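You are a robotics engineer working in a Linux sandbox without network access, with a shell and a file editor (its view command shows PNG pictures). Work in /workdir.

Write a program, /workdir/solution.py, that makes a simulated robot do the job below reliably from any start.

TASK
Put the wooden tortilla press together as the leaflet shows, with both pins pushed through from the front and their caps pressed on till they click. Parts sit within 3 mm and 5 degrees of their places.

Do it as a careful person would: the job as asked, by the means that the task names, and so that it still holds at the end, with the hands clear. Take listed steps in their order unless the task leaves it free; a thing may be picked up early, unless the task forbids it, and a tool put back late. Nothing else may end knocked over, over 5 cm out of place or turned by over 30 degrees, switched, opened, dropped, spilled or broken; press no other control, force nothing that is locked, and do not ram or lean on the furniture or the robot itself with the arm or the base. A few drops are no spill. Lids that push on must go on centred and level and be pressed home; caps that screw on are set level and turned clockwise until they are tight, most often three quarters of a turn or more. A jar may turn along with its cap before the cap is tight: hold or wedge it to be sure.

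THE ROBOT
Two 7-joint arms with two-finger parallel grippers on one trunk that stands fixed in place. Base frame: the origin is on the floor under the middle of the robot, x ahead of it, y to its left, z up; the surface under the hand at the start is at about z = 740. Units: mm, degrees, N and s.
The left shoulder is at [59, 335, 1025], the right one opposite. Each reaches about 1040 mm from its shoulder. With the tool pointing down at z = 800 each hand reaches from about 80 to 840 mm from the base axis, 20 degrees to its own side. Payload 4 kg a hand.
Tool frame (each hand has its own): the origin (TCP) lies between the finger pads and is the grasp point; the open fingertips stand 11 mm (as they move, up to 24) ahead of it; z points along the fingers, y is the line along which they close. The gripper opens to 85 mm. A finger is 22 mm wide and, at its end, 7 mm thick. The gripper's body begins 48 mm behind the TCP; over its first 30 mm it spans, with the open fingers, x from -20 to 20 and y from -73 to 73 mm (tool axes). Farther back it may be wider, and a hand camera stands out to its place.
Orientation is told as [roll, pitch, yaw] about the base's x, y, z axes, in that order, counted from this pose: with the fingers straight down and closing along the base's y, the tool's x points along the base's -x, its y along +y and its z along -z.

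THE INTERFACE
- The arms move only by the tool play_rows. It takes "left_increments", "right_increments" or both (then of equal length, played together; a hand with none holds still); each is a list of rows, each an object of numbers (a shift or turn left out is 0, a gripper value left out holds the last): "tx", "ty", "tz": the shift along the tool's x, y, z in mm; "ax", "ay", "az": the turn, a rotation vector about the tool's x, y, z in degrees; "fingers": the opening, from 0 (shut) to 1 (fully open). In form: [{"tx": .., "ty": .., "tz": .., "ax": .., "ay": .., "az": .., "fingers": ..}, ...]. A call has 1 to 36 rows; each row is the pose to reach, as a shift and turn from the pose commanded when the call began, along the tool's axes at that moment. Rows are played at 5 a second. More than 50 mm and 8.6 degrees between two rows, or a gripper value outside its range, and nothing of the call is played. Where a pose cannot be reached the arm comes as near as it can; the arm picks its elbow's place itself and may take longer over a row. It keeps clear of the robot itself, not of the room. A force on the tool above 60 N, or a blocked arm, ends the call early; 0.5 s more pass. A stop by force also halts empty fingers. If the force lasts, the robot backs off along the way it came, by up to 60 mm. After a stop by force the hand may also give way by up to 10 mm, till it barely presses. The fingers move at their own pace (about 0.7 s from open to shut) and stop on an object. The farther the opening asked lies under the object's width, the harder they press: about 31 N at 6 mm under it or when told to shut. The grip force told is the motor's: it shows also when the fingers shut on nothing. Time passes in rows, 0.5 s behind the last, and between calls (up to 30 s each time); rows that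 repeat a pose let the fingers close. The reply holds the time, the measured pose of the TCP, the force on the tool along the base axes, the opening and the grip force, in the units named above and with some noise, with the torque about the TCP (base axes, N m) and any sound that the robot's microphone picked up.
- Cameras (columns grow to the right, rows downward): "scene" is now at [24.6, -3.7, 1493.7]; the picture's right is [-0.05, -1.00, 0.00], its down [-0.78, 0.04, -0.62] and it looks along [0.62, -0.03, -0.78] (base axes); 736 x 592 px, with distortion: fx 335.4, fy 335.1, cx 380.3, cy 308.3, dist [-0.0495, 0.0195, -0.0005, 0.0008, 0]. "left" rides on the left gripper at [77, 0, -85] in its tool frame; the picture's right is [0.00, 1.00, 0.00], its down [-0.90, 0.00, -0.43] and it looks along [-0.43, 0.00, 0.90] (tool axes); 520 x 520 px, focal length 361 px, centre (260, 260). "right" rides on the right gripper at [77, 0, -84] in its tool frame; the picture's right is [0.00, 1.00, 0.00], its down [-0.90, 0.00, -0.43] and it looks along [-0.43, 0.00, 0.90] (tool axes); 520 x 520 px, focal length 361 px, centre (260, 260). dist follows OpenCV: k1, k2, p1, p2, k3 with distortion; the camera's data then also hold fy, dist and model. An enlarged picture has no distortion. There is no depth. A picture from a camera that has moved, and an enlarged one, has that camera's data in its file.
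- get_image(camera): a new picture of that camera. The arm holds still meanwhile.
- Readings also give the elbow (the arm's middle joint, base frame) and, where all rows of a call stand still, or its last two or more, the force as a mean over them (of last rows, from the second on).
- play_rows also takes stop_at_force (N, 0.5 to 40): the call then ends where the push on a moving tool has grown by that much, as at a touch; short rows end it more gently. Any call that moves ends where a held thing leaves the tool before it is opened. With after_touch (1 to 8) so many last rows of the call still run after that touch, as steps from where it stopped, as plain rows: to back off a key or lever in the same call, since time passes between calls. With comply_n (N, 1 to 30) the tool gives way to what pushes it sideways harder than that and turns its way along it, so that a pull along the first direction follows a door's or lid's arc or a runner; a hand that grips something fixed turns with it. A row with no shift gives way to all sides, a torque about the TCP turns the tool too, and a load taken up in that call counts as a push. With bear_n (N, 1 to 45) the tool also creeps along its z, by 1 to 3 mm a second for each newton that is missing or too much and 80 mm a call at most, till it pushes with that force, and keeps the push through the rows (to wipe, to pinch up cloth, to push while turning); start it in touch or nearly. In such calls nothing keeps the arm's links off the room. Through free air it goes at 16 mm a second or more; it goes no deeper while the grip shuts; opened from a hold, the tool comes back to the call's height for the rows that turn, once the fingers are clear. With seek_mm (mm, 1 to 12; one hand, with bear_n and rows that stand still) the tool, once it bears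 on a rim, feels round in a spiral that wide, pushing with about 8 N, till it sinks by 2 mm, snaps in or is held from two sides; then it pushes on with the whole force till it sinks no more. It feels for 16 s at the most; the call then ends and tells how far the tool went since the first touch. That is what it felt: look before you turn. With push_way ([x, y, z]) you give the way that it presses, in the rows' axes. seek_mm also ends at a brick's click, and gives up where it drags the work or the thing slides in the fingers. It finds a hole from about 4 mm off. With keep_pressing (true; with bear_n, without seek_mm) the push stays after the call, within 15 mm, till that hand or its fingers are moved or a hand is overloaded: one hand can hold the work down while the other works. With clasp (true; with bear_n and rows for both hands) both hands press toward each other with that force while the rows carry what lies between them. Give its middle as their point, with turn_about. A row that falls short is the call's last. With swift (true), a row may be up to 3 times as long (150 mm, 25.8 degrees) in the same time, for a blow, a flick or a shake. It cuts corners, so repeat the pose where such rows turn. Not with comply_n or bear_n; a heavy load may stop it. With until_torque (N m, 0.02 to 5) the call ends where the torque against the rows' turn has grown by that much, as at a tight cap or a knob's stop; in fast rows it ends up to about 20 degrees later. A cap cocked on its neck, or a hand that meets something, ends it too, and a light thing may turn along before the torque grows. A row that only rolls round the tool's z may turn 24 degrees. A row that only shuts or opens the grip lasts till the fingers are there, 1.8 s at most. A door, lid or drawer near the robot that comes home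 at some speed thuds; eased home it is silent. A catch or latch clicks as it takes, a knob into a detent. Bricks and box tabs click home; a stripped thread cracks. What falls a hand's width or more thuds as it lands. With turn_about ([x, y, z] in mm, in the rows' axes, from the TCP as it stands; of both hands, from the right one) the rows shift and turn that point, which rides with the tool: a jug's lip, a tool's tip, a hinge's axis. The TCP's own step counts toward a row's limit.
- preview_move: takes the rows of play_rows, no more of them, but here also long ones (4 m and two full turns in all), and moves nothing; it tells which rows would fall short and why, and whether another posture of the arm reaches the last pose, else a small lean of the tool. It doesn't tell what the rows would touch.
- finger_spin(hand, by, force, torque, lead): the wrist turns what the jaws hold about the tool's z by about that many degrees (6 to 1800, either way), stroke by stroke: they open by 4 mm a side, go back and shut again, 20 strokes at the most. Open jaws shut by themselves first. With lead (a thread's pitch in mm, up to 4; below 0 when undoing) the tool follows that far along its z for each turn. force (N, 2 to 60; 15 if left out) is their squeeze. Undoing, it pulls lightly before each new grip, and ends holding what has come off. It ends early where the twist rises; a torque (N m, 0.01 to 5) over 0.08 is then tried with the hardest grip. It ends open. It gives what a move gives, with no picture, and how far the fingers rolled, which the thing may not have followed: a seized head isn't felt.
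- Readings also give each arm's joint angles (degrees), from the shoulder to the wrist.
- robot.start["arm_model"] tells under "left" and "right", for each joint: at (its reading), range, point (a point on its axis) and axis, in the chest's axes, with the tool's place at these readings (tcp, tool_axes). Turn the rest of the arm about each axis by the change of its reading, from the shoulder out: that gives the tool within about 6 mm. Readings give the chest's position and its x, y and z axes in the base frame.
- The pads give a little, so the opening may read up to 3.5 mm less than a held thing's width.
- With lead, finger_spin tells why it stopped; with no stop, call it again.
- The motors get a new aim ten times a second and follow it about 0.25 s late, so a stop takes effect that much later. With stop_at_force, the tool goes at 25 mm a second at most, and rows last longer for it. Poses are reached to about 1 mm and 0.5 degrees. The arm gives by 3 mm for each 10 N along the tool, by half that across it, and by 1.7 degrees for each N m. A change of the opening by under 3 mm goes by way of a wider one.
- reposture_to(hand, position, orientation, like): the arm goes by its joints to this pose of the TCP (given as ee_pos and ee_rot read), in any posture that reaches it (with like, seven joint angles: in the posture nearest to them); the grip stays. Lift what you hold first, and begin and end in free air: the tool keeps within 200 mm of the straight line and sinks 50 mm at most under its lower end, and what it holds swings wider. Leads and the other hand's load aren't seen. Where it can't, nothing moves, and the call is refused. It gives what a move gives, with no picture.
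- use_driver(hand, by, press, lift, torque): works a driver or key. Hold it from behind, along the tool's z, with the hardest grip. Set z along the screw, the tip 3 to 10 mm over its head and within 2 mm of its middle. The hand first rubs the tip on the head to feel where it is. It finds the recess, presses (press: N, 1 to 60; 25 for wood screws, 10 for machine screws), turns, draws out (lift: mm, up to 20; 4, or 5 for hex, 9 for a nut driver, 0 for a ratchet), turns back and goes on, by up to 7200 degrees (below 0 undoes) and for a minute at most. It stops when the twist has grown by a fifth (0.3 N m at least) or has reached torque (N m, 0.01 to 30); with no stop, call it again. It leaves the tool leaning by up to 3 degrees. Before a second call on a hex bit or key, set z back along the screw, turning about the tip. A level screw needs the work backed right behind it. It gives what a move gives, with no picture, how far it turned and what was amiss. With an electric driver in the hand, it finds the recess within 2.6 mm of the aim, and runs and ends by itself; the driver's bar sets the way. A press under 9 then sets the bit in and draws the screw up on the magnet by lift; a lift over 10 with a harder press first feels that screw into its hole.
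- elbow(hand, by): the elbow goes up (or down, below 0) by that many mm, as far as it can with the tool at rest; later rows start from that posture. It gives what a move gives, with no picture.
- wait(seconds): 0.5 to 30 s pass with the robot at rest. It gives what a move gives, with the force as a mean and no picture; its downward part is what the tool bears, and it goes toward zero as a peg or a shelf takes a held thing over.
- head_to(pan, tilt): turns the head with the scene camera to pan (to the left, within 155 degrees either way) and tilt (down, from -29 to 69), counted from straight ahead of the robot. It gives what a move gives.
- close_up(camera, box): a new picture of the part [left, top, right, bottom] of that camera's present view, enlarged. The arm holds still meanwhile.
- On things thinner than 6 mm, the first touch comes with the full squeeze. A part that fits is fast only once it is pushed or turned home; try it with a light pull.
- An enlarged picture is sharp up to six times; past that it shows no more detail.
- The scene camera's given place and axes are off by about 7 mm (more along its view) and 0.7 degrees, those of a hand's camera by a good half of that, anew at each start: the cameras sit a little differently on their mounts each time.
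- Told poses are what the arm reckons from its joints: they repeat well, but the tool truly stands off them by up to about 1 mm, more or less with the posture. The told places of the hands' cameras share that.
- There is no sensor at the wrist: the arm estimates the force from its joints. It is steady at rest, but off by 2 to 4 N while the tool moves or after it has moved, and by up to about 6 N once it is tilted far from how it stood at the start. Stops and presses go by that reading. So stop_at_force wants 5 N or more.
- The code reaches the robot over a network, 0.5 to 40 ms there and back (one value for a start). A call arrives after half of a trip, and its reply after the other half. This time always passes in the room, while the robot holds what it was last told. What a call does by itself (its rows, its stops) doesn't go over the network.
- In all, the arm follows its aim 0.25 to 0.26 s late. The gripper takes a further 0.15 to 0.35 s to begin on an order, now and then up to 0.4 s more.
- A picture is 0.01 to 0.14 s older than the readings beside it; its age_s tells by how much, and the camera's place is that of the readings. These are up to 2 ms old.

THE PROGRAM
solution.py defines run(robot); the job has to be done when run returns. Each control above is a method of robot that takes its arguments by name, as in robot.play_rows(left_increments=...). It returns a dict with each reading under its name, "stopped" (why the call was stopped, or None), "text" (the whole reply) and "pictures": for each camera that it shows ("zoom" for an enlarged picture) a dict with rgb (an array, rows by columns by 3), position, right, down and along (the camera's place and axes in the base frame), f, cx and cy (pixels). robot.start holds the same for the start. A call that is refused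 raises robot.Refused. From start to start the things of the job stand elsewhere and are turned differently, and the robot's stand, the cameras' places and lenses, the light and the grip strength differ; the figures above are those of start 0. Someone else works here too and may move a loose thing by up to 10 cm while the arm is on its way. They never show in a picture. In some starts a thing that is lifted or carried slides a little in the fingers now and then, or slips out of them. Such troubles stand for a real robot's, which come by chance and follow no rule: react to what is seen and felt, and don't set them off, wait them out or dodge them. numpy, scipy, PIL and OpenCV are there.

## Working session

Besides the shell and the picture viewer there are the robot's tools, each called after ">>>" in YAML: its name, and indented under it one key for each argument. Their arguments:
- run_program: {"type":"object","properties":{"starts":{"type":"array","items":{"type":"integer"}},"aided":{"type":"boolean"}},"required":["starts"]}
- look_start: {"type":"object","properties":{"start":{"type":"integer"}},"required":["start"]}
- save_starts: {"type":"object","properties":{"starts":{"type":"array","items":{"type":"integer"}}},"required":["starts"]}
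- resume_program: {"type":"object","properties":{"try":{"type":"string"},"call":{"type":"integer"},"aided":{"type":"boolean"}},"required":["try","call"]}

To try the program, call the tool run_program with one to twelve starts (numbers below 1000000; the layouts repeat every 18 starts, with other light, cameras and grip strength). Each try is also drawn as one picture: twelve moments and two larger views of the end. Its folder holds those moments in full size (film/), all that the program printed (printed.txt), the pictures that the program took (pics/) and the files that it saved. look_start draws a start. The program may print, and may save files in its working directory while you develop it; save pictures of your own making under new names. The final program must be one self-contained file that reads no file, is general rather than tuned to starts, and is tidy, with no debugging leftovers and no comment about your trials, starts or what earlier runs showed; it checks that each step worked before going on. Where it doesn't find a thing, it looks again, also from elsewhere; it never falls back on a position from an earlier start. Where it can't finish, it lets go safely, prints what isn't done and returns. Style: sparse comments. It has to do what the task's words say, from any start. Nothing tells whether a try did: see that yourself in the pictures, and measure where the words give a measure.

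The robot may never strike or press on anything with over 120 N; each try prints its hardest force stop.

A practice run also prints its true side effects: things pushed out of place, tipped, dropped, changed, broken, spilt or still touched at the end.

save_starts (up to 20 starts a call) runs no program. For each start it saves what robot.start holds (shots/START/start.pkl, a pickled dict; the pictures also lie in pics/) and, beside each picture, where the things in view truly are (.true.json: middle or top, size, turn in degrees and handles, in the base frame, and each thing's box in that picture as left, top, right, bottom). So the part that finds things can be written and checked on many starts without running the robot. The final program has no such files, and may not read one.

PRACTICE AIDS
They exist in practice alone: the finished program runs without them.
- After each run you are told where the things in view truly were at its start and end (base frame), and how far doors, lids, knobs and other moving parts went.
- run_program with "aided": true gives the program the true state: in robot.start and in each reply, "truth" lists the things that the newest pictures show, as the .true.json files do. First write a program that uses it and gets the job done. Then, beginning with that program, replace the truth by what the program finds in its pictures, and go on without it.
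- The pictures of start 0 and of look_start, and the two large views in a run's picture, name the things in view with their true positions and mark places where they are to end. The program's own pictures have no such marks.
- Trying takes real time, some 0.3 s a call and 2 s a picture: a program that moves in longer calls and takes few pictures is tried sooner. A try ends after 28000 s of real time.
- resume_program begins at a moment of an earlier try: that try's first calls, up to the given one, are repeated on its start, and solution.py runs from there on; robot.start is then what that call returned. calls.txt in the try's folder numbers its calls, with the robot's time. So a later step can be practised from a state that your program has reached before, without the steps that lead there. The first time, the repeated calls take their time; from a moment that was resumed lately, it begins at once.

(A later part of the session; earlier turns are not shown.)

```bash
cd /workdir/dev; cat f_bench.py
```

```text
# ---------------------------------------------------------------- knowing where things are

# How far a pose may be off, in mm along and degrees about x, y and z.
ON_TABLE = (12, 12, 1, 0.2, 0.2, 12)
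ROUGHLY = (12, 12, 8, 1, 1, 12)
ANYHOW = (12, 12, 8, 12, 12, 12)
ROLLED = (12, 12, 1, 0.6, 0.6, 12)
HELD = (0.7, 0.4, 0.7, 0.5, 0.7, 0.5)
SLID = (3, 0.5, 3, 0.6, 6, 0.6)
NUDGED = (4, 4, 0.4, 0.1, 0.1, 2)
IN_SEAT = (2, 2, 1.5, 1.2, 1.2, 1.2)
HINGED = (0.7, 6, 0.5, 0.3, 0.3, 3)
ARM_ERROR = (0.3, 0.3, 0.3, 0.04, 0.04, 0.04)
SIDE_ERROR = (1, 1, 1.5, 0.04, 0.04, 0.1)
MOUNT_ERROR = (6, 6, 9, 0.7, 0.7, 0.7)


class Thing:
    """A thing on the table (no parent), in a hand or seated on the base; `local` is None while it is lost."""

    def __init__(self, kind):
        self.kind, self.parent, self.local = kind, None, None
        self.last_seen, self.tumbled = None, False

    @property
    def pose(self):
        return self.local if self.parent is None else self.parent.pose @ self.local

    @property
    def middle(self):
        return carry(self.pose, self.kind.shape.middle)

    @property
    def corners(self):
        return carry(self.pose, self.kind.shape.corners)

    def put(self, pose, parent=None):
        self.parent, self.local = parent, pose if parent is None else inv(parent.pose) @ pose

    def lose(self):
        if self.local is not None:
            self.last_seen = self.pose
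        self.parent, self.local, self.tumbled = None, None, bool(self.kind.grips)


def levelled(kind, pose):
    """The pose put flat on the table, with its place and heading kept."""
    x, y, _ = carry(pose, kind.shape.middle)
    lying = min((R @ S for R in kind.lyings for S in kind.alike), key=lambda R: np.linalg.norm(R[2, :3] - pose[2, :3]))
    T = turn(Z, heading((pose @ inv(lying))[:3, 0])) @ lying @ shift(*-kind.shape.middle)
    return shift(x, y, TABLE - carry(T, kind.shape.corners)[:, 2].min()) @ T


def unrolled(pose):
    """The same pose of a round thing, with its y axis level."""
    return pose @ turn(X, np.degrees(np.arctan2(-pose[2, 1], pose[2, 2])))


def nearest_alike(kind, pose, like):
    if kind.round:
        D = inv(pose) @ like
        return pose @ turn(X, np.degrees(np.arctan2(D[2, 1] - D[1, 2], D[1, 1] + D[2, 2])))
    return min((pose @ S for S in kind.alike), key=lambda T: apart(T, like)[1])


def displacement(kind, pose, before):
    pose = nearest_alike(kind, pose, before)
    return np.linalg.norm(carry(pose, kind.shape.corners) - carry(before, kind.shape.corners), axis=1).max()


def moved(kind, pose, before):
    """Whether a thing is so far from where it was that plans made round it are void."""
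    return displacement(kind, pose, before) > 9


def misfit(seat, pose):
    """By how many mm along the base's axes, and by how many degrees, a pose on the base is off the seat."""
    return pose[:3, 3] - seat.pose[:3, 3], apart(pose, nearest_alike(seat.kind, seat.pose, pose))[1]


def straightened(seat, pose):
    """A pose on the base, shifted sideways and turned, at its own height, to lie along the base's middle line."""
    middle, change = carry(pose, seat.kind.shape.middle), nearest_alike(seat.kind, seat.pose, pose) @ inv(pose)
    return shift(0, -middle[1], 0) @ about(middle, turn(Z, heading(change[:3, 0]))) @ pose


def sits(seat, pose):
    offset, angle = misfit(seat, pose)
    return (np.abs(offset) < (2.2, 16 if seat.kind is PIN else 2.5, 2.2)).all() and angle < 3.5


def jitters_of(views):
    """The first view, from the working hand, is the one that the others give way to."""
    return [ARM_ERROR] + [SIDE_ERROR] * (len(views) - 1)


def cube(point, half):
    return np.asarray(point) + box(*[(-half, half)] * 3)


class Bench:
    """The things on the table, and the looks that keep their poses true."""

    def __init__(self, robot):
        self.link = Link(robot)
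        self.hands = [Hand(self.link, "left", 1), Hand(self.link, "right", -1)]
        self.scene = Camera(self.link, "scene")
        self.things = [Thing(kind) for kind in (BASE, LID, REST, LEVER, LEAFLET, POST, POST, BLOCK, BLOCK, PIN, PIN, CAP, CAP)]
        self.base, _, self.rest, _, self.leaflet = self.things[:5]
        self.table, self.calibrated = None, False

    def other(self, hand):
        return self.hands[hand is self.hands[0]]

    def known(self, *but):
        return [thing for thing in self.things if thing.local is not None and thing not in but]

    def bodies(self, *but):
        return [(thing.kind.shape, thing.pose) for thing in self.known(*but)]

    def tall(self):
        return [(TRUNK, SAME)] + [(LEAFLET.shape, thing.pose) for thing in self.known() if thing is self.leaflet]

    def seat_under(self, kind, pose):
        """The seat that a part at this pose is in, fully or partly."""
        for seat in SEATS:
            if seat.kind is kind:
                offset, angle = misfit(seat, inv(self.base.pose) @ pose)
                way = np.array(seat.way[0])
                if angle < 12 and np.linalg.norm(offset - way * np.clip(offset @ way / (way @ way), 0, 1)) < 6:
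                    return seat
        return None

    def look(self, camera, points=None):
        view = camera.shoot(points)
        view.screens = [body for hand in self.hands for body in hand.bodies()[:1 if hand is camera.hand else None]]
        LOG.view(self, view)  #DEV
        return view

    def measure(self, views, spreads, guesses=None, reach=5.0, jitters=None, camera=None):
        """Fits things, with what is seated on them, to the views; `poses` of the result holds their new local poses.

        Each view may be off by its jitter, and the mount of `camera` is measured too if that is given.
        """
        starts = {thing: (guesses or {}).get(thing, thing.local) for thing in spreads}
        pivots = {thing: (0, 0, 12) if thing.parent in self.hands else carry(starts[thing], thing.kind.shape.middle)
                  for thing in spreads}
        shown = list(spreads) + [thing for thing in self.known(*spreads) if thing.parent in spreads]
        tools = {hand: hand.pose for hand in self.hands}

        def poses(x):
            return {thing: about(pivots[thing], nudge(v)) @ starts[thing] for thing, v in zip(spreads, x.reshape(-1, 6))}

        def layout(x):
            local, errors = poses(x), x.reshape(-1, 6)[len(spreads):]
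            frames = {None: SAME, self.base: local.get(self.base, self.base.local), **tools}
            bodies = [(thing.kind.shape, frames[thing.parent] @ local.get(thing, thing.local)) for thing in shown]
            return [(view.told @ view.camera.mount @ nudge(errors[-1] + error), bodies) for view, error in zip(views, errors)]

        spread = [*spreads.values(), *(jitters or [np.zeros(6)] * len(views)), MOUNT_ERROR if camera else np.zeros(6)]
        fit = Fit(views, layout, np.hstack(spread), self.bodies(*shown), reach)
        fit.poses = poses(fit.x)
        fit.mount = camera and camera.mount @ nudge(fit.x[-6:])
        return fit

    def measure_press(self, views, part=None, guess=None, spread=None, reach=5.0):
        """Fits the base, then a part if one is given, then the lid and lever, which have play on the base."""
        hinged = [thing for thing in self.known(part) if thing.parent is self.base and thing.kind in (LID, LEVER)]
        spreads = {self.base: NUDGED, **({part: spread} if part else {}), **dict.fromkeys(hinged, HINGED)}
        return self.measure(views, spreads, {part: guess}, reach, jitters_of(views))

    def trim_mount(self, camera, views):
        """Refines a hand camera's mount on its views of the base and, for the near range, on its open fingers."""
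        near = copy.copy(views[-1])
        near.screens = []

        def layout(x):
            error, place, *jitters = map(nudge, x.reshape(-1, 6))
            far = [(view.told @ camera.mount @ error @ jitter, [(BASE.shape, self.base.pose @ place)])
                   for view, jitter in zip(views, jitters)]
            return far + [(near.told @ camera.mount @ error, [(OPEN_PADS, near.told @ inv(camera.seat))])]

        fit = Fit([*views, near], layout, np.hstack([MOUNT_ERROR, NUDGED, *[ARM_ERROR] * len(views)]), [], 2.5)
        LOG.note('trim', fit.x[:12], fit.doubt[:6], fit.hits[:, 0] / fit.count[:, 0])  #DEV
        if fit.hits[-1, 0] > 0.6 * fit.count[-1, 0]:
            camera.mount = camera.mount @ nudge(fit.x[:6])
            self.base.put(self.base.pose @ nudge(fit.x[6:12]))

    def adopt(self, fit):
        for thing, local in fit.poses.items():
            thing.local = local
        LOG.fit(self, fit)  #DEV

    def outline_table(self, view):
        blue = paint_maps(view, self.scene.white)["table"] > 0
        labels = cv2.connectedComponents(blue.astype(np.uint8))[1]
        pixels = view.project(box(np.arange(350, 800, 10), np.arange(-400, 400, 10), (TABLE,)))
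        u, v = pixels[view.inside(pixels)].astype(int).T
        top = np.argwhere(labels == 1 + np.bincount(labels[v, u], minlength=2)[1:].argmax())[:, ::-1]
        rim = view.at_height(cv2.convexHull(top.astype(np.int32))[:, 0], TABLE)
        self.table = Solid(np.vstack([rim + 900 * Z, rim - 900 * Z]))
        for hand in self.hands:
            hand.hub = np.array([rim[:, 0].min() + 200, 0.6 * hand.arm.shoulder[1], TABLE])

    def evidence(self, view, thing):
        """The paint maps, blanked where the robot or another thing accounts for them."""
        view.pose = view.told @ view.camera.mount
        maps = paint_maps(view, view.camera.white)
        blank = silhouette(view, solids_of(view.screens), 3)
        if view.camera is self.scene:
            top = Solid(np.vstack([self.table.points * (1, 1, 0) + z * Z for z in (TABLE - 1, TABLE)]))
            maps["any"] *= silhouette(view, [(top, SAME)])
        for other in (other for other in self.known(thing) if other.parent is not thing):
            for solid, paint in other.kind.pieces[:len(other.kind.shape.solids)]:
                covered = silhouette(view, [(solid, other.pose)], 2)
                if paint == "any":
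                    blank |= covered
                for name in {paint, "any"}:
                    maps[name][covered] = 0
        return {name: np.where(blank, 0, m) for name, m in maps.items()}

    def agreement(self, view, thing, pose):
        """How well the colours bear out this pose (-1 to 1), and the share of the thing that is in sight."""
        maps = paint_maps(view, view.camera.white)
        eye, values, seen = view.pose[:3, 3], [], []
        for solid, paint in thing.kind.pieces[:len(thing.kind.shape.solids)]:
            blend = np.random.default_rng(0).dirichlet(np.full(len(solid.points), 1.5 / len(solid.points)), 60)
            points = carry(pose, blend @ solid.points)
            pixels = view.project(points)
            shown = view.inside(pixels) & ((points - eye) @ view.pose[:3, 2] > 15)
            shown &= ~hidden(points, eye, view.screens, 4) & ~hidden(points, eye, self.bodies(thing), -1)
            u, v = pixels[shown].round().astype(int).T
            values += list(np.max([maps[name][v, u] for name in {paint, thing.kind.pieces[-1][1]}], 0))
            seen += list(shown)
        return np.sum(values) / max(len(values), 5), np.mean(seen)

    def floors(self, thing):
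        """Heights that the thing may lie on, each with a test for the points over it."""
        others = [other for other in self.known(thing) if other.parent not in self.hands]
        flat = [other for other in others if other.kind in (BASE, LID, REST)]

        def over(other, grid, z):
            return other.kind.shape.solids[0].gap(carry(inv(other.pose), grid * (1, 1, 0) + z * Z))

        def free(grid):
            return np.all([self.table.gap(grid) < 0] + [over(other, grid, TABLE + 5) > 0 for other in flat], 0)

        yield TABLE, free
        for other in flat if thing.tumbled or thing.kind.round else ():
            top = carry(other.pose, other.kind.shape.solids[0].points)[:, 2].max()
            yield top, lambda grid, other=other, top=top: over(other, grid, top - 4) < 0

    def guesses(self, thing, views, middle, reach):
        """Scored poses round a point at which the colours of the views suggest the thing."""
        kind, found, guesses = thing.kind, [], []
        for view in views:
            maps = self.evidence(view, thing)
            for lying in kind.lyings if thing.tumbled else kind.lyings[:1]:
                for floor, allowed in self.floors(thing):
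                    found += search(view, maps, kind, lying, floor, np.asarray(middle, float), reach, allowed)
        for score, pose in sorted(found, key=lambda pair: -pair[0]):
            gaps = [apart(T @ shift(*kind.shape.middle), nearest_alike(kind, pose, T) @ shift(*kind.shape.middle))
                    for _, T in guesses]
            if score > 0.5 * max(pair[0] for pair in guesses[:1] or [(0,)]) and all(d > 15 or a > 20 for d, a in gaps):
                guesses.append((score, pose))
            if len(guesses) == (12 if thing.tumbled else 7):
                break
        if thing.tumbled:
            seats = [self.base.pose @ seat.pose for seat in SEATS if seat.kind is kind]
            for pose in [thing.last_seen if thing.local is None else thing.pose, *seats]:
                agreement = max(self.agreement(view, thing, pose)[0] for view in views)
                guesses += [(0.5 * agreement, pose)] * int(agreement > 0.2)
        return guesses

    def seek(self, thing, views, middle, reach, closer=None):
        """Searches the views round a point and fits the likeliest poses, on `closer` views if given."""
        kind, guesses = thing.kind, self.guesses(thing, views, middle, reach)

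        def attempt(score, pose, spread):
            fit = self.measure(closer or views, {thing: spread}, {thing: pose}, max(5, kind.shape.radius / 12))
            fit.score, fit.merit = score, fit.quality + 0.5 * score
            if spread is ANYHOW:
                fit.merit -= 0.1 + 0.04 * self.unsupported(thing, fit.poses[thing])
            LOG.verbose and LOG.note('   try', round(score, 2), round(fit.quality, 2), round(fit.merit, 2), fit.x[:6], [np.round(self.agreement(v, thing, fit.poses[thing]), 2) for v in fit.views], self.plausible(thing, fit))  #DEV
            return fit

        def ranked(fits):
            return sorted(fits, key=lambda fit: -fit.merit)

        def winner(fits):
            least = 0.3 if kind is LEAFLET else 0.5
            return next((fit for fit in fits if fit.quality > least and self.plausible(thing, fit)), None)

        spreads, chance = [self.freedom(thing)] + [ANYHOW] * thing.tumbled, np.random.default_rng()
        fits = ranked(attempt(*guess, spread) for guess in guesses for spread in spreads)
        best = winner(fits)
        for share in (1, 1, 0.7, 0.5) if thing.tumbled else ():
            if best and best.quality > 0.8:
                break
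            leads = [fit for fit in fits if fit.score > 0.25][:6]
            starts = [(fit.score, self.leaning(thing, fit, share * chance.normal(0, (8, 8, 0, 13, 13, 8)))) for fit in leads * 6]
            fits = ranked(fits + [attempt(*start, ANYHOW) for start in starts])
            best = winner(fits)
        LOG.note('seek', kind.name, [round(float(g[0]), 2) for g in guesses], len(fits), best and round(best.quality, 2))  #DEV
        if best is None:
            return False
        if thing.local is not None:
            best.poses[thing] = nearest_alike(kind, best.poses[thing], thing.local)
        self.adopt(best)
        return True

    def leaning(self, thing, fit, change):
        """A fitted pose, changed and then moved along the line of sight till it rests on the table or another thing."""
        shape, bodies = thing.kind.shape, self.bodies(thing)
        middle = carry(fit.poses[thing], shape.middle)
        pose = about(middle, nudge(change)) @ fit.poses[thing]
        ray = fit.views[0].pose[:3, 3] - middle
        ray /= max(ray[2], 100)
        pose = shift(*ray * (TABLE - carry(pose, shape.corners)[:, 2].min())) @ pose
        poses = [shift(*height * ray) @ pose for height in range(0, 90, 4)]
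        return next((T for T in poses if all(clearance(shape, T, *body, 1) > -3 for body in bodies)), pose)

    def freedom(self, thing):
        if not self.calibrated or thing.kind is LEAFLET:
            return ROUGHLY
        return ROLLED if thing.kind.round else ON_TABLE

    def unsupported(self, thing, pose):
        """By how much the thing would float, or lie inside what bears it, at this pose."""
        height = carry(pose, thing.kind.shape.corners)[:, 2].min() - TABLE
        return abs(min(height, *(clearance(thing.kind.shape, pose, *body) for body in self.bodies(thing, self.leaflet))))

    def plausible(self, thing, fit):
        """Whether the fitted pose shows the thing's colours and is not inside another thing."""
        pose = fit.poses[thing]
        looks = np.array([self.agreement(view, thing, pose) for view in fit.views])
        others = [other for other in self.known(thing, self.leaflet) if other.parent is not thing]
        if self.calibrated and self.seat_under(thing.kind, pose):
            others = [other for other in others if other.kind is thing.kind]
        return looks[:, 0] @ looks[:, 1] > 0.35 * looks[:, 1].sum() and all(
            clearance(thing.kind.shape, pose, other.kind.shape, other.pose) > (-3.5 if other.kind is thing.kind else -6)
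            for other in others)

    def confirm(self, thing, views):
        """Refines a loose thing's pose, searching its surroundings if it has tumbled or been moved."""
        if not thing.tumbled:
            guess = thing.local if thing.kind.round else levelled(thing.kind, thing.local)
            fit = self.measure(views, {thing: self.freedom(thing)}, {thing: guess}, 8)
            unmoved = displacement(thing.kind, fit.poses[thing], guess) < 4
            if fit.quality > (0.58 if unmoved else 0.7) and self.plausible(thing, fit):
                self.adopt(fit)
                return True
            LOG.fit(self, fit, 'rejected')  #DEV
            thing.tumbled = True
        return self.seek(thing, views, thing.middle, 130)

    def review(self, view):
        """Notices loose things that are not where they were; finds them again or marks them as lost."""
        view.pose = view.told @ view.camera.mount
        for thing in self.known():
            if thing.parent is None and thing.kind is not LEAFLET:
                agreement, seen = self.agreement(view, thing, thing.pose)
                small = thing.kind.shape.radius * view.pixels_per_mm(thing.middle) < 25 and thing.kind.round
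                if seen > 0.5 and agreement < 0.1 and not small:
                    LOG.note('review: missing', thing.kind.name, agreement, seen)  #DEV
                    if not self.seek(thing, [view], thing.middle, 130):
                        thing.lose()

    def refresh(self):
        """Follows loose things that may have been pushed, as by a falling part."""
        whole, tiles = self.look(self.scene), self.tiles()
        for thing in self.known():
            if thing.parent is None and not thing.tumbled and not thing.kind.round:
                views = [whole] if thing is self.leaflet else tiles
                fits = [self.measure(views, {thing: self.freedom(thing)}, reach=reach) for reach in (8, 25)]
                fit = max(fits, key=lambda fit: fit.quality)
                if fit.quality > max(0.45, self.measure(views, {thing: ARM_ERROR}, reach=1).quality + 0.15):
                    self.adopt(fit)
        self.review(whole)

    def tiles(self):
        """Enlarged scene pictures that together show the table."""
        return [self.look(self.scene, box((270, 950), (y - 230, y + 230), (TABLE, TABLE + 60))) for y in (380, 30, -320)]

    def survey(self, things):
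        """Finds these things as they were laid out."""
        whole = self.look(self.scene)
        self.scene.white = table_colour(whole)
        self.outline_table(whole)
        tiles = self.tiles()
        for thing in things:
            views = tiles if thing.kind in (BLOCK, POST) else [whole]
            self.seek(thing, views, (650, 50, TABLE), 700, [whole] if thing.kind is LEAFLET else tiles)

    def stock_rest(self):
        """Expects the pins and caps in the cradles of their rest."""
        for kind, cradles in CRADLES.items() if self.rest.local is not None else ():
            for thing, cradle in zip([thing for thing in self.things if thing.kind is kind], cradles):
                thing.put(self.rest.pose @ cradle)
```

```bash
cd /workdir/dev; sed -n 1,330p h_job.py
```

```text
# ---------------------------------------------------------------- the job

class Fitting:
    """The moves that bring a held part from over its seat into it; offsets are in the base's axes."""

    def __init__(self, job, hand, seat, goal):
        self.job, self.hand, self.seat, self.goal = job, hand, seat, goal
        self.hover = np.array(seat.way[seat.hover], float)

    def aim(self, offset):
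        return self.job.base.pose @ shift(*offset) @ self.goal @ inv(self.hand.load.local)

    def offset(self):
        return misfit(self.seat, inv(self.job.base.pose) @ self.hand.load.pose)[0]

    def go(self, *offsets, pace=2.5, touch=None):
        hand = self.hand
        inside = np.linalg.norm(offsets[-1]) < np.linalg.norm(self.hover) - 5
        hand.escape = [self.aim(offset) for offset in self.seat.way[0 if inside else self.seat.hover:]]
        hand.escape.append(aloft(hand, hand.escape[-1], hand.width, hand.burden()))
        stopped = hand.move(*map(self.aim, offsets), pace=pace, touch=touch)
        LOG.note('   go', np.array(offsets[-1], float), 'at', self.offset(), 'F', hand.force @ self.job.base.pose[:3, :3], stopped)  #DEV
        return stopped

    def approach(self):
        if self.go(*self.seat.way[self.seat.hover:][::-1], pace=5, touch=12):
            raise Trouble(f"something is in the way of the {self.seat.name}")

    def line_up(self):
        """Hovers before the seat till a look shows the part well in line."""
        for _ in range(3):
            self.job.gauge(self.hand)
            error = np.linalg.norm(self.offset() - self.hover)
            self.go(self.hover)
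            if error < 3:
                break

    def sink(self):
        """Lowers a block or post into its mortise, feeling round for it if the rim is met."""
        self.approach()
        for _ in range(3):
            self.line_up()
            self.go((0, 0, 25), (0, 0, -2), touch=11)
            if self.offset()[2] > 18:
                self.hand.feel_down()
            if 1.5 < self.offset()[2] < 18:
                self.go((*self.offset()[:2], -2), pace=2, touch=14)
            if self.offset()[2] < 9:
                return
            self.go(self.hover, pace=6)
        raise Trouble(f"the {self.seat.name} would not go into its mortise")

    def lay(self):
        """Lowers the lid or the lever between its cheeks and brings its bore in line with theirs."""
        self.approach()
        for dy in (0, 0, 1, -1):
            self.line_up()
            x, _, top = self.hover
            sweep = [(x, dy + side, top - drop) for side, drop in ((0, 0), (0, 8.5), (1.4, 9), (-1.4, 9.5), (0, 10))]
            self.go(*sweep, (x, 0, 2.5), touch=12)
            self.job.gauge(self.hand)
            if abs(self.offset()[2] - 2.5) < 3:
                self.go((0, 0, 2), (0, 0, -1), pace=2, touch=9)
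                return
            self.hand.move(shift(0, 0, self.hover[2]) @ self.hand.pose, pace=6)
        raise Trouble(f"the {self.seat.name} would not go between its cheeks")

    def pin(self):
        """Pushes a pin through the bores, looking after each stage: a blocked pin only slides the press."""
        self.approach()
        self.line_up()
        try:
            for stage in (-84, -64, -22, 0.7):
                self.push_to(stage)
        except Trouble:
            # A jammed pin would drag the press along: it is left to settle in the bores.
            if self.hand.load and self.offset()[1] > -66:
                self.hand.load.tumbled = True
                self.job.let_go(self.hand)
            raise

    def push_to(self, stage):
        for dx, dz in ((0, 0), (0, -1.5), (0, 1.5), (1.5, 0), (-1.5, 0), (0, -3.5), (0, 3.5))[:7 if stage < -60 else 5]:
            self.go((dx, self.offset()[1], dz), (dx, stage, dz), touch=14)
            self.job.gauge(self.hand)
            if self.offset()[1] > stage - 2.5:
                return
            self.go(self.offset() - 9 * Y)
        raise Trouble(f"the {self.seat.name} would not go through")

    def cap(self, backing):
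        """Presses a cap on till it clicks, while the other hand backs the pin's head."""
        job, other, link = self.job, self.job.bench.other(self.hand), self.hand.link
        behind, *way = (job.base.pose @ T for T in backing)
        other.escape = way
        if other.move(*way[1::-1], pace=5, touch=12):
            raise Trouble("something is in the way behind the pin")
        other.move(behind, pace=2, touch=10)
        self.approach()
        for dx, dz in ((0, 0), (0, 0), (0, 2), (0, -2), (2, 0), (-2, 0)):
            self.line_up()
            clicks, pushed = link.clicks, 0
            self.go((dx, 16, dz), (dx, 0, dz), touch=16)
            while link.clicks == clicks and pushed < 14:
                pushed += 3.5
                self.hand.move(shift(*(-3.5 * job.base.pose[:3, 1])) @ self.hand.pose, pace=1.5)
                LOG.note('   push', pushed, 'at', self.offset(), 'F', self.hand.force @ job.base.pose[:3, :3])  #DEV
            self.hand.move(shift(*(pushed * job.base.pose[:3, 1])) @ self.hand.pose, pace=3)
            if link.clicks > clicks:
                return
            self.go(self.hover)
        raise Trouble(f"the {self.seat.name} did not click")


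class Job:
    def __init__(self, robot):
        self.bench = Bench(robot)
        self.base, self.hands = self.bench.base, self.bench.hands
        self.filled, self.crooked, self.setbacks, self.untraced = {}, {}, Counter(), set()
        self.ready, self.begun, self.tried, self.watched = False, None, None, None

    # ------------------------------------------------------------ getting about

    def travel(self, hand, posture, tool=None):
        if np.abs(posture - hand.joints).max() > 2:
            *stops, _ = route(self.bench, hand, posture)
            for stop in stops:
                hand.swing(stop)
            hand.swing(posture, tool)

    def enter(self, hand, leg):
        self.travel(hand, leg.postures[-1], leg.poses[-1])

    def park(self, *hands):
        for hand in hands:
            if np.linalg.norm(hand.pose[:3, 3] - hand.arm.tool_at(PARK)[:3, 3]) > 40:
                self.travel(hand, np.r_[PARK[:6], np.clip(hand.joints[6], -140, 140)])

    def leave(self, hand):
        """Takes the hand's way out into free air."""
        poses, hand.escape = hand.escape, []
        if poses:
            hand.move(*poses, pace=22)

    def let_go(self, hand, parent=None):
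        width = hand.grip.width + 8
        if hand.load:
            hand.load.put(hand.load.pose, parent)
        hand.open_to(width)
        back = hand.pose @ shift(0, 0, -70)
        hand.escape = [back, aloft(hand, back, width)]
        hand.move(hand.pose @ shift(0, 0, -22), pace=7)
        self.leave(hand)

    def peer(self, point, distance):
        """Brings the handier camera over a point; gives its hand, or None if neither gets there."""
        for hand in self.hands:
            hand.open_to(85)
        options = [(*vantage, hand) for hand in self.hands for vantage in vantages(self.bench, hand, point, distance)]
        if not options:
            return None
        _, posture, tool, hand = min(options, key=lambda option: option[0])
        self.park(self.bench.other(hand))
        self.travel(hand, posture, tool)
        return hand

    # ------------------------------------------------------------ getting ready

    def calibrate(self, hand):
        """Measures the mount of a hand's camera from unlike views of the base."""
        bench, views, tools = self.bench, [], []
        self.park(bench.other(hand))
        for distance in (320, 200, 320, 200):
            def price(vantage):
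                cost, posture, tool = vantage
                novelty = min((apart(tool, T)[1] for T in tools), default=0)
                return cost + np.abs(posture - hand.joints).max() / 120 - min(novelty, 90) / 35

            options = vantages(bench, hand, self.base.pose[:3, 3], distance)
            if not options:
                raise Trouble(f"the {hand.name} camera can't be brought over the base")
            _, posture, tool = min(options, key=price)
            self.travel(hand, posture, tool)
            views.append(bench.look(hand.camera))
            tools.append(tool)
            if len(views) == 1 and not bench.seek(self.base, views, self.base.middle, 140):
                raise Trouble(f"the {hand.name} camera did not see the base")
        fit = bench.measure(views, {self.base: (12, 12, 0.5, 0.1, 0.1, 3)}, {self.base: levelled(BASE, self.base.pose)},
                            14, [ARM_ERROR] * 4, hand.camera)
        LOG.note('calibrated', hand.name, fit.x[-6:], fit.doubt[-6:], fit.x[6:-6].reshape(-1, 6).std(0))  #DEV
        if (fit.hits < 0.5 * fit.count).any():
            LOG.fit(bench, fit, 'rejected')  #DEV
            raise Trouble(f"the {hand.name} camera's views of the base disagree")
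        bench.adopt(fit)
        hand.camera.mount = fit.mount
        bench.trim_mount(hand.camera, views)

    def calibrate_scene(self):
        bench, true = self.bench, self.base.pose
        view = bench.look(bench.scene, cube(true[:3, 3], 130))
        if not bench.seek(self.base, [view], self.base.middle, 60):
            raise Trouble("the scene camera did not see the base")
        seen = self.base.pose
        self.base.put(true)
        if apart(seen, true)[0] > 45:
            raise Trouble("the base was moved while the cameras were measured")
        bench.scene.mount = inv(view.told) @ true @ inv(seen) @ view.told @ bench.scene.mount
        fit = bench.measure([view], {self.base: np.zeros(6)}, reach=3, camera=bench.scene)
        bench.scene.mount = fit.mount
        LOG.note('calibrated scene', step_between(SAME, fit.mount), fit.doubt[-6:], fit.quality)  #DEV

    def prepare(self):
        bench = self.bench
        bench.calibrated = False
        self.park(*self.hands)
        bench.survey([self.base, bench.leaflet])
        if self.base.local is None:
            raise Trouble("the base was not found")
        for hand in self.hands:
            self.calibrate(hand)
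        self.park(*self.hands)
        self.calibrate_scene()
        bench.calibrated = True
        bench.survey([thing for thing in bench.things if thing is not self.base and not thing.kind.round])
        bench.stock_rest()
        self.choose_front()
        self.ready = True

    def choose_front(self):
        """The base is alike at both ends: its front is the side towards the robot, or else the handier side."""
        true = self.base.pose
        facing = true[:2, 1] @ unit(true[:2, 3])
        if abs(facing) < 0.3:
            facing = -true[1, 1]
        self.base.put(true @ turn(Z, 180 * (facing < 0)))

    # ------------------------------------------------------------ finding and taking parts

    def find(self, thing):
        """Looks for a lost thing: round where it was, all over the table, and then from the hands."""
        bench = self.bench
        self.untraced.discard(thing)
        self.park(*self.hands)
        spots = [self.base.pose[:3, 3] + (110, 0, 0), *box((400, 700), (-350, 0, 350), (TABLE,))]
        if thing.last_seen is not None:
            spots.insert(0, np.r_[carry(thing.last_seen, thing.kind.shape.middle)[:2], TABLE + 20])
            reach = 110 + thing.kind.shape.radius
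            if bench.seek(thing, [bench.look(bench.scene, cube(spots[0], reach))], spots[0], reach):
                return
        if bench.seek(thing, bench.tiles(), (600, 30, TABLE), 650):
            return
        for spot in spots:
            hand = self.peer(spot, 330)
            if hand and bench.seek(thing, [bench.look(hand.camera)], spot, 260):
                return
        thing.lose()
        self.untraced.add(thing)
        print(f"A {thing.kind.name} was not found.")

    def examine(self, thing, hand):
        view = self.bench.look(hand.camera, cube(thing.middle, thing.kind.shape.radius + 16))
        if not self.bench.confirm(thing, [view]):
            thing.lose()

    def source(self, thing):
        """The site where a loose thing is taken."""
        pose, seat = inv(self.base.pose) @ thing.pose, self.bench.seat_under(thing.kind, thing.pose)
        if seat:
            way = (np.array(seat.way) - misfit(seat, pose)[0] * (np.abs(seat.way[0]) > 20)) @ self.base.pose[:3, :3].T
        else:
            tops = [other.corners[:, 2].max() for other in self.bench.known(thing, self.bench.leaflet)
                    if clearance(thing.kind.shape, thing.pose, other.kind.shape, other.pose, 50) < 50]
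            way = [Z * max(35, max(tops, default=0) + 8 - thing.corners[:, 2].min())]
        return Site(self.bench, thing, thing.pose, way, taken=True)

    def come_over(self, plan):
        """Brings the hand over the thing and looks; gives the stance there, or None if the plan no longer holds."""
        bench, (_, thing, hand, grip, stance, *_) = self.bench, plan
        self.tried = hand, grip.lead
        self.park(bench.other(hand))
        hand.open_to(grip.width + 16)
        self.enter(hand, stance.empty)
        planned = {other: other.pose for other in bench.known()}
        bench.review(bench.look(bench.scene))
        if thing.parent is self.base:
            self.sight(hand)
        elif thing.local is not None and apart(thing.pose, planned[thing])[0] < 60:
            self.examine(thing, hand)
        if any(other.local is None or moved(other.kind, other.pose, pose) for other, pose in planned.items()):
            LOG.note('things changed')  #DEV
            return None
        change = nearest_alike(thing.kind, thing.pose, planned[thing]) @ inv(planned[thing])
        empty, laden = (leg._replace(poses=[change @ T for T in leg.poses]) for leg in (stance.empty, stance.laden))
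        return stance._replace(tool=change @ stance.tool, empty=empty, laden=laden)

    def reach_down(self, hand, stance):
        hand.escape = stance.empty.poses
        hand.move(hand.escape[0], pace=20)
        if hand.move(stance.tool, pace=5, touch=12):
            raise Trouble("the fingers met something on their way down")

    def cradled(self, thing):
        rest = self.bench.rest
        return thing.kind is CAP and rest.local is not None and any(
            np.linalg.norm(thing.pose[:3, 3] - (rest.pose @ cradle)[:3, 3]) < 12 for cradle in CRADLES[CAP])

    def uncradle(self, cap):
        """A cradle lets the fingers reach only the top half of a cap, so the cap is slid out of it first."""
        site = Site(self.bench, cap, cap.pose, [5 * Z], taken=True, level=True)
        plan = best_plan(cap, itertools.product(self.hands, SHALLOW_GRIPS), site, [(site, None)], self.setbacks)
        if plan is None:
            raise Trouble("no hand reaches the cap")
        hand, stance = plan.hand, self.come_over(plan)
        if stance:
            self.reach_down(hand, stance)
            hand.seize(cap, plan.grip)
            hand.escape, tool, ahead = stance.laden.poses, hand.pose, 25 * cap.pose[:3, 0] * (1, 1, 0)
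            hand.move(shift(0, 0, 1.5) @ tool, shift(*ahead + 1.5 * Z) @ tool, shift(*ahead) @ tool, pace=4)
            self.let_go(hand)

    def put_down(self, hand, stance):
        self.enter(hand, stance.laden)
        hand.escape = stance.laden.poses
        hand.move(shift(0, 0, 25) @ stance.tool, pace=15)
        hand.move(shift(0, 0, -1) @ stance.tool, pace=3, touch=8)
        hand.load.tumbled = False
        self.let_go(hand)
```

```bash
cd /workdir/dev; sed -n 331,660p h_job.py
```

```text
    def drag(self, thing):
        """Presses the shut fingertips on a thing that can't be gripped where it lies, and draws it aside."""
        hand, stance = plan_drag(self.bench, thing) or (None, None)
        LOG.note('DRAG', thing.kind.name, hand and (hand.name, stance.laden.poses[0][:3, 3] - stance.tool[:3, 3]))  #DEV
        if hand:
            self.park(self.bench.other(hand))
            hand.open_to(0)
            self.enter(hand, stance.empty)
            hand.escape = stance.empty.poses
            hand.move(hand.escape[0], pace=15)
            hand.move(shift(0, 0, -6) @ stance.tool, pace=2, touch=7)
            press = shift(0, 0, hand.pose[2, 3] - stance.tool[2, 3] - 1.5)
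            hand.escape = stance.laden.poses[1:]
            try:
                hand.move(press @ stance.tool, press @ stance.laden.poses[0], pace=3)
            finally:
                thing.lose()
            self.leave(hand)

    def shove(self, plan, goal):
        """Grips a part that is pinned to the press and moves it over the table to `goal()`; gives the motion made."""
        hand, stance = plan.hand, self.come_over(plan)
        if stance is None:
            return SAME
        self.reach_down(hand, stance)
        hand.shut_on(plan.thing, plan.grip)
        before = hand.pose
        try:
            hand.move(goal() @ inv(plan.thing.pose) @ before, pace=5, touch=30)
            return hand.pose @ inv(before)
        finally:
            self.let_go(hand)

    def plan_shove(self, thing, offset):
        start, sites = self.base.pose, []
        for pose in (shift(*offset) @ start, start):
            self.base.put(pose)
            sites.append(Site(self.bench, thing, thing.pose, [Z], taken=True, level=True))
        return best_plan(thing, itertools.product(self.hands, thing.kind.grips), sites[1], [(sites[0], None)], self.setbacks)

    def draw_nearer(self):
        """Drags the press by a part that is pinned to it; tells whether that could be tried."""
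        offset, part = handier_shift(self.bench), "lever" if "lever" in self.filled else "lid"
        plan = PINNED_BY[part] in self.filled and offset is not None and self.plan_shove(self.filled[part], offset)
        LOG.note('DRAW', offset, plan and (plan.hand.name, plan.cost))  #DEV
        if plan:
            before = plan.thing.middle
            motion = self.shove(plan, lambda: shift(*offset) @ plan.thing.pose)
            self.base.put(shift(*(carry(motion, before) - before)[:2]) @ self.base.pose)
            self.sight(plan.hand)
            self.straighten(part)
        return bool(plan)

    def square(self, name):
        """Brings the lid or the lever straight over the base, as its pin leaves it some play."""
        thing, seat = self.filled[name], next(seat for seat in SEATS if seat.name == name)

        def straight():
            return self.base.pose @ straightened(seat, thing.local)

        def askew():
            LOG.note('SQUARE', name, np.linalg.norm(carry(straight(), thing.kind.shape.middle) - thing.middle), *misfit(seat, thing.local))  #DEV
            return np.linalg.norm(carry(straight(), thing.kind.shape.middle) - thing.middle)

        if hand := self.peer(thing.middle, 300):
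            self.sight(hand)
        if askew() > 1.7 and (plan := self.plan_shove(thing, (0, 0, 0))):
            thing.put(self.shove(plan, straight) @ thing.pose, self.base)
            self.sight(plan.hand)
        if askew() > 2.1:
            raise Trouble(f"the {name} lies askew")

    # ------------------------------------------------------------ fitting parts

    def sight(self, hand):
        """Views of the press from a hand, the head and any watching hand, by which its pose is brought up to date."""
        bench, base = self.bench, self.base
        views = [bench.look(hand.camera), bench.look(bench.scene, carry(base.pose, box((-150, 150), (-90, 90), (-30, 70))))]
        if self.watched is not None:
            views.append(bench.look(bench.other(hand).camera, cube(self.watched, 75)))
        fit = bench.measure_press(views)
        if fit.share[:len(fit.poses)].min() < 0.75:
            fit = max(fit, bench.measure_press(views, reach=16), key=lambda fit: fit.quality)
        if fit.share[0] > 0.5:
            for thing, local in fit.poses.items():
                thing.local = local
            LOG.sight(bench, fit)  #DEV
        elif not bench.seek(base, [bench.look(bench.scene)], base.middle, 140, views):
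            LOG.fit(bench, fit, 'rejected')  #DEV
            raise Trouble("the base is not where it was")
        return views

    def gauge(self, hand):
        """Measures where the base stands and how the load lies in the fingers, where it may have slid or swung."""
        bench, thing, views = self.bench, hand.load, self.sight(hand)

        def measure(spread, guess):
            fit = bench.measure(views, {thing: spread}, {thing: guess}, 5, jitters_of(views))
            fit.colours = bench.agreement(views[0], thing, hand.pose @ fit.poses[thing])[0]
            fit.slide = displacement(thing.kind, fit.poses[thing], hand.hold)
            doubt = (spread is SLID) * (0.03 + 0.02 * min(fit.slide, 6))
            fit.merit = fit.hits.sum() / (fit.count.sum() + 15) + 0.25 * fit.colours - doubt
            return fit

        best = firm = measure(HELD, hand.hold)
        if (firm.hits[::2] < 0.8 * firm.count[::2]).any() or firm.hits[0, 0] < 10 or firm.quality < 0.72:
            down = unit(hand.pose[2, :3] * (-1, 0, -1))
            rivals = [measure(SLID, shift(*(slide * down)) @ about((0, 0, 12), turn(Y, swing)) @ hand.hold)
                      for slide in (0, 5, 10, 15, 20) for swing in (0, 7, -7, 15, -15)]
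            best = max([firm, *rivals], key=lambda fit: fit.merit)
            LOG.note('   slid?', step_between(SAME, best.poses[thing] @ inv(hand.hold)), firm.merit, best.merit, best.quality, best.colours)  #DEV
        if best.quality < 0.45 and best.colours < 0.3:
            LOG.fit(bench, best, 'rejected')  #DEV
            raise Trouble(f"the {thing.kind.name} could not be made out in the fingers")
        if best is not firm or firm.slide > 3:
            hand.hold = best.poses[thing]
        bench.adopt(bench.measure_press(views, thing, hand.hold, HELD, 3))

    def install(self, hand, seat, stance):
        """Carries the load to its seat, fits it, lets go and checks how it sits."""
        thing, other = hand.load, self.bench.other(hand)
        for _ in range(3):
            planned = self.base.pose
            self.enter(hand, stance.laden)
            self.gauge(hand)
            if not moved(BASE, self.base.pose, planned):
                break
            stance = seat_site(self.bench, thing, seat).stance(hand, hand.grip)
            if stance is None:
                raise Trouble(f"the {seat.name} can no longer be reached with this grip")
        else:
            raise Trouble("the base keeps moving")
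        fitting = Fitting(self, hand, seat, inv(planned) @ stance.tool @ inv(hand.grip.pose))
        if seat.kind is CAP:
            other.open_to(0)
            self.enter(other, stance.backing.empty)
            fitting.cap([inv(planned) @ T for T in (stance.backing.tool, *stance.backing.empty.poses)])
            self.filled[seat.name] = thing
        else:
            if seat.kind is PIN and (vantage := side_vantage(self.bench, hand, stance, planned @ seat.pose)):
                self.travel(other, *vantage)
                self.watched = carry(planned @ seat.pose, (-30, 0, 0))
            {LID: fitting.lay, LEVER: fitting.lay, PIN: fitting.pin}.get(seat.kind, fitting.sink)()
        thing.tumbled = True
        try:
            self.let_go(hand, self.base if seat.kind is CAP else None)
        finally:
            self.leave(other)
        if seat.kind is not CAP and not self.verify(hand, thing, seat):
            raise Trouble(f"the {seat.name} does not sit right")

    def verify(self, hand, thing, seat):
        """Measures a part in its seat, and counts the seat as filled if it sits right."""
        guess = inv(self.base.pose) @ thing.pose
        thing.put(thing.pose, self.base)
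        try:
            views = self.sight(hand)
            guesses = [guess, nearest_alike(seat.kind, seat.pose, guess)]
            guesses += [guess @ shift(-out) for out in (5, 10, 15) if seat.kind is PIN]
            fit = max((self.bench.measure_press(views, thing, guess, IN_SEAT) for guess in guesses),
                      key=lambda fit: fit.share[1])
            self.bench.adopt(fit)
            LOG.note('VERIFY', seat.name, *misfit(seat, thing.local), fit.share[1], fit.count[:, 1].sum())  #DEV
            if sits(seat, thing.local) and (fit.share[1] > 0.45 or fit.count[:, 1].sum() < 15):
                self.filled[seat.name] = thing
        finally:
            if seat.name not in self.filled:
                thing.put(thing.pose)
        return seat.name in self.filled

    def advance(self, seat):
        """Takes one step towards filling the seat."""
        bench = self.bench
        for thing in bench.things:
            if thing.local is None and (thing.kind is seat.kind or thing not in self.untraced):
                self.find(thing)
        parts = [thing for thing in bench.known() if thing.kind is seat.kind and thing.parent is None]
        parts = [thing for thing in parts if thing is self.begun] or parts
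        if not parts:
            raise Trouble(f"there is no {seat.kind.name} in sight")
        if all(map(self.cradled, parts)):
            self.begun = min(parts, key=lambda cap: abs(cap.middle[1]))
            return self.uncradle(self.begun)
        plans = [plan_transfer(bench, thing, self.source(thing), seat_site(bench, thing, seat), self.setbacks)
                 for thing in parts if not self.cradled(thing)]
        plan = min(filter(None, plans), key=lambda plan: plan.cost, default=None)
        if (plan is None or last_move(plan).target.cost > 7) and self.draw_nearer():
            return
        if plan is None:
            self.begun = None
            self.loosen(parts[0])
            raise Trouble(f"there was no way to bring the {seat.name} to its seat")
        LOG.note('PLAN', seat.name, plan.hand.name, plan.cost, 'tilts', tilt(plan.source.tool), tilt(plan.target.tool), 'grip', plan.grip.pose[:3, 3], plan.grip.pose[:3, 0], 'via' * bool(plan.onward))  #DEV
        self.carry_out(plan, seat)

    def loosen(self, thing):
        """Takes a closer look at a thing that no grip suits; then moves a neighbour away, or else the thing itself."""
        bench, before = self.bench, thing.pose
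        if hand := self.peer(thing.middle, 260):
            self.examine(thing, hand)
        if thing.local is None or moved(thing.kind, thing.pose, before):
            return
        for other in bench.known(thing):
            if other.parent is None and clearance(thing.kind.shape, before, other.kind.shape, other.pose, 45) < 45:
                holds = list(itertools.product(self.hands, other.kind.grips))
                poses = itertools.islice(spare_poses(bench, other), 20) if holds and not other.kind.round else ()
                goals = [(Site(bench, other, pose), None) for pose in poses]
                if goals and (plan := best_plan(other, holds, self.source(other), goals, self.setbacks)):
                    return self.carry_out(plan)
        self.drag(thing)

    def draw_out(self, hand, seat):
        """Pulls a pin out of its bores, and lets go of it unless it is seen to be free."""
        try:
            hand.move(hand.escape.pop(0), pace=5, touch=14)
            self.gauge(hand)
            if misfit(seat, inv(self.base.pose) @ hand.load.pose)[0][1] > -94:
                raise Trouble(f"the {seat.name} would not come out")
        except Trouble:
            self.let_go(hand)
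            raise

    def carry_out(self, plan, seat=None):
        thing, hand = plan.thing, plan.hand
        self.begun, stance = thing, self.come_over(plan)
        if stance is None:
            return
        lodged = self.bench.seat_under(thing.kind, thing.pose)
        if seat and lodged is seat and seat.kind is not CAP:
            if self.setbacks[seat.name] < 3 and self.verify(hand, thing, seat):
                return
        self.reach_down(hand, stance)
        hand.seize(thing, plan.grip)
        hand.escape = stance.laden.poses
        if lodged and thing.kind is PIN:
            self.draw_out(hand, lodged)
        self.leave(hand)
        if plan.onward or not seat:
            self.put_down(hand, plan.target)
        else:
            self.install(hand, seat, plan.target)

    # ------------------------------------------------------------ setbacks

    def unload(self, hand):
        """Puts what the hand holds down on a free part of the table."""
        thing = hand.load
        grip = Grip(inv(thing.local), hand.grip.width)
        self.park(self.bench.other(hand))
        for pose in spare_poses(self.bench, thing):
            if stance := Site(self.bench, thing, pose).stance(hand, grip):
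                self.put_down(hand, stance)
                thing.tumbled = True
                return
        raise Trouble(f"there is no room to put the {thing.kind.name} down")

    def lower_load(self, hand):
        """Sets the load down on whatever is under it."""
        hand.load.tumbled = True
        hand.move(shift(0, 0, TABLE - 2 - hand.load.corners[:, 2].min()) @ hand.pose, pace=4, touch=8)
        self.let_go(hand)

    def clear(self, last_resort):
        """Gets the hands clear and empty."""
        for hand in sorted(self.hands, key=lambda hand: hand.load is None):
            self.leave(hand)
            if hand.load and last_resort:
                self.lower_load(hand)
            if lowest(hand.pose, hand.width, hand.burden()) < CRUISE - 15:
                hand.move(aloft(hand, hand.pose, hand.width, hand.burden()), pace=20)
        for hand in self.hands:
            if hand.load:
                self.unload(hand)
        self.park(*self.hands[::-1 if last_resort else 1])

    def recover(self):
        for attempt in range(5):
            try:
                self.clear(last_resort=attempt > 2)
                if self.ready:
                    self.bench.refresh()
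                return
            except Trouble as trouble:
                print(f"Setback while clearing: {trouble}.")
                LOG.note('TROUBLE in recovery', trouble)  #DEV

    def step(self, seat):
        if not self.ready:
            self.prepare()
        self.advance(seat)

    def attempt(self, name, action, *arguments):
        """Tells whether an action went through; after a setback the hands are got clear."""
        try:
            action(*arguments)
            return True
        except Trouble as trouble:
            print(f"Setback with the {name}: {trouble}.")
            LOG.note('TROUBLE', trouble)  #DEV
            self.setbacks.update([self.tried, name])
            self.recover()
            return False
        finally:
            self.watched = None

    def straighten(self, name):
        self.crooked[name] = not any(self.attempt(name, self.square, name) for _ in range(3))

    def run(self):
        for seat in SEATS:
            for _ in range(16):
                if seat.name not in self.filled and self.setbacks[seat.name] <= 8:
                    self.attempt(seat.name, self.step, seat)
            if seat.name not in self.filled:
                break
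            if seat.kind is CAP:
                self.straighten("lever" if "lever" in self.filled else "lid")
        self.recover()
        missing = [seat.name for seat in SEATS if seat.name not in self.filled]
        missing += [f"straightening the {name}" for name, crooked in self.crooked.items() if crooked]
        print("Not done: " + ", ".join(missing) + "." if missing else "The press is assembled.")


def run(robot):
    Job(robot).run()
```

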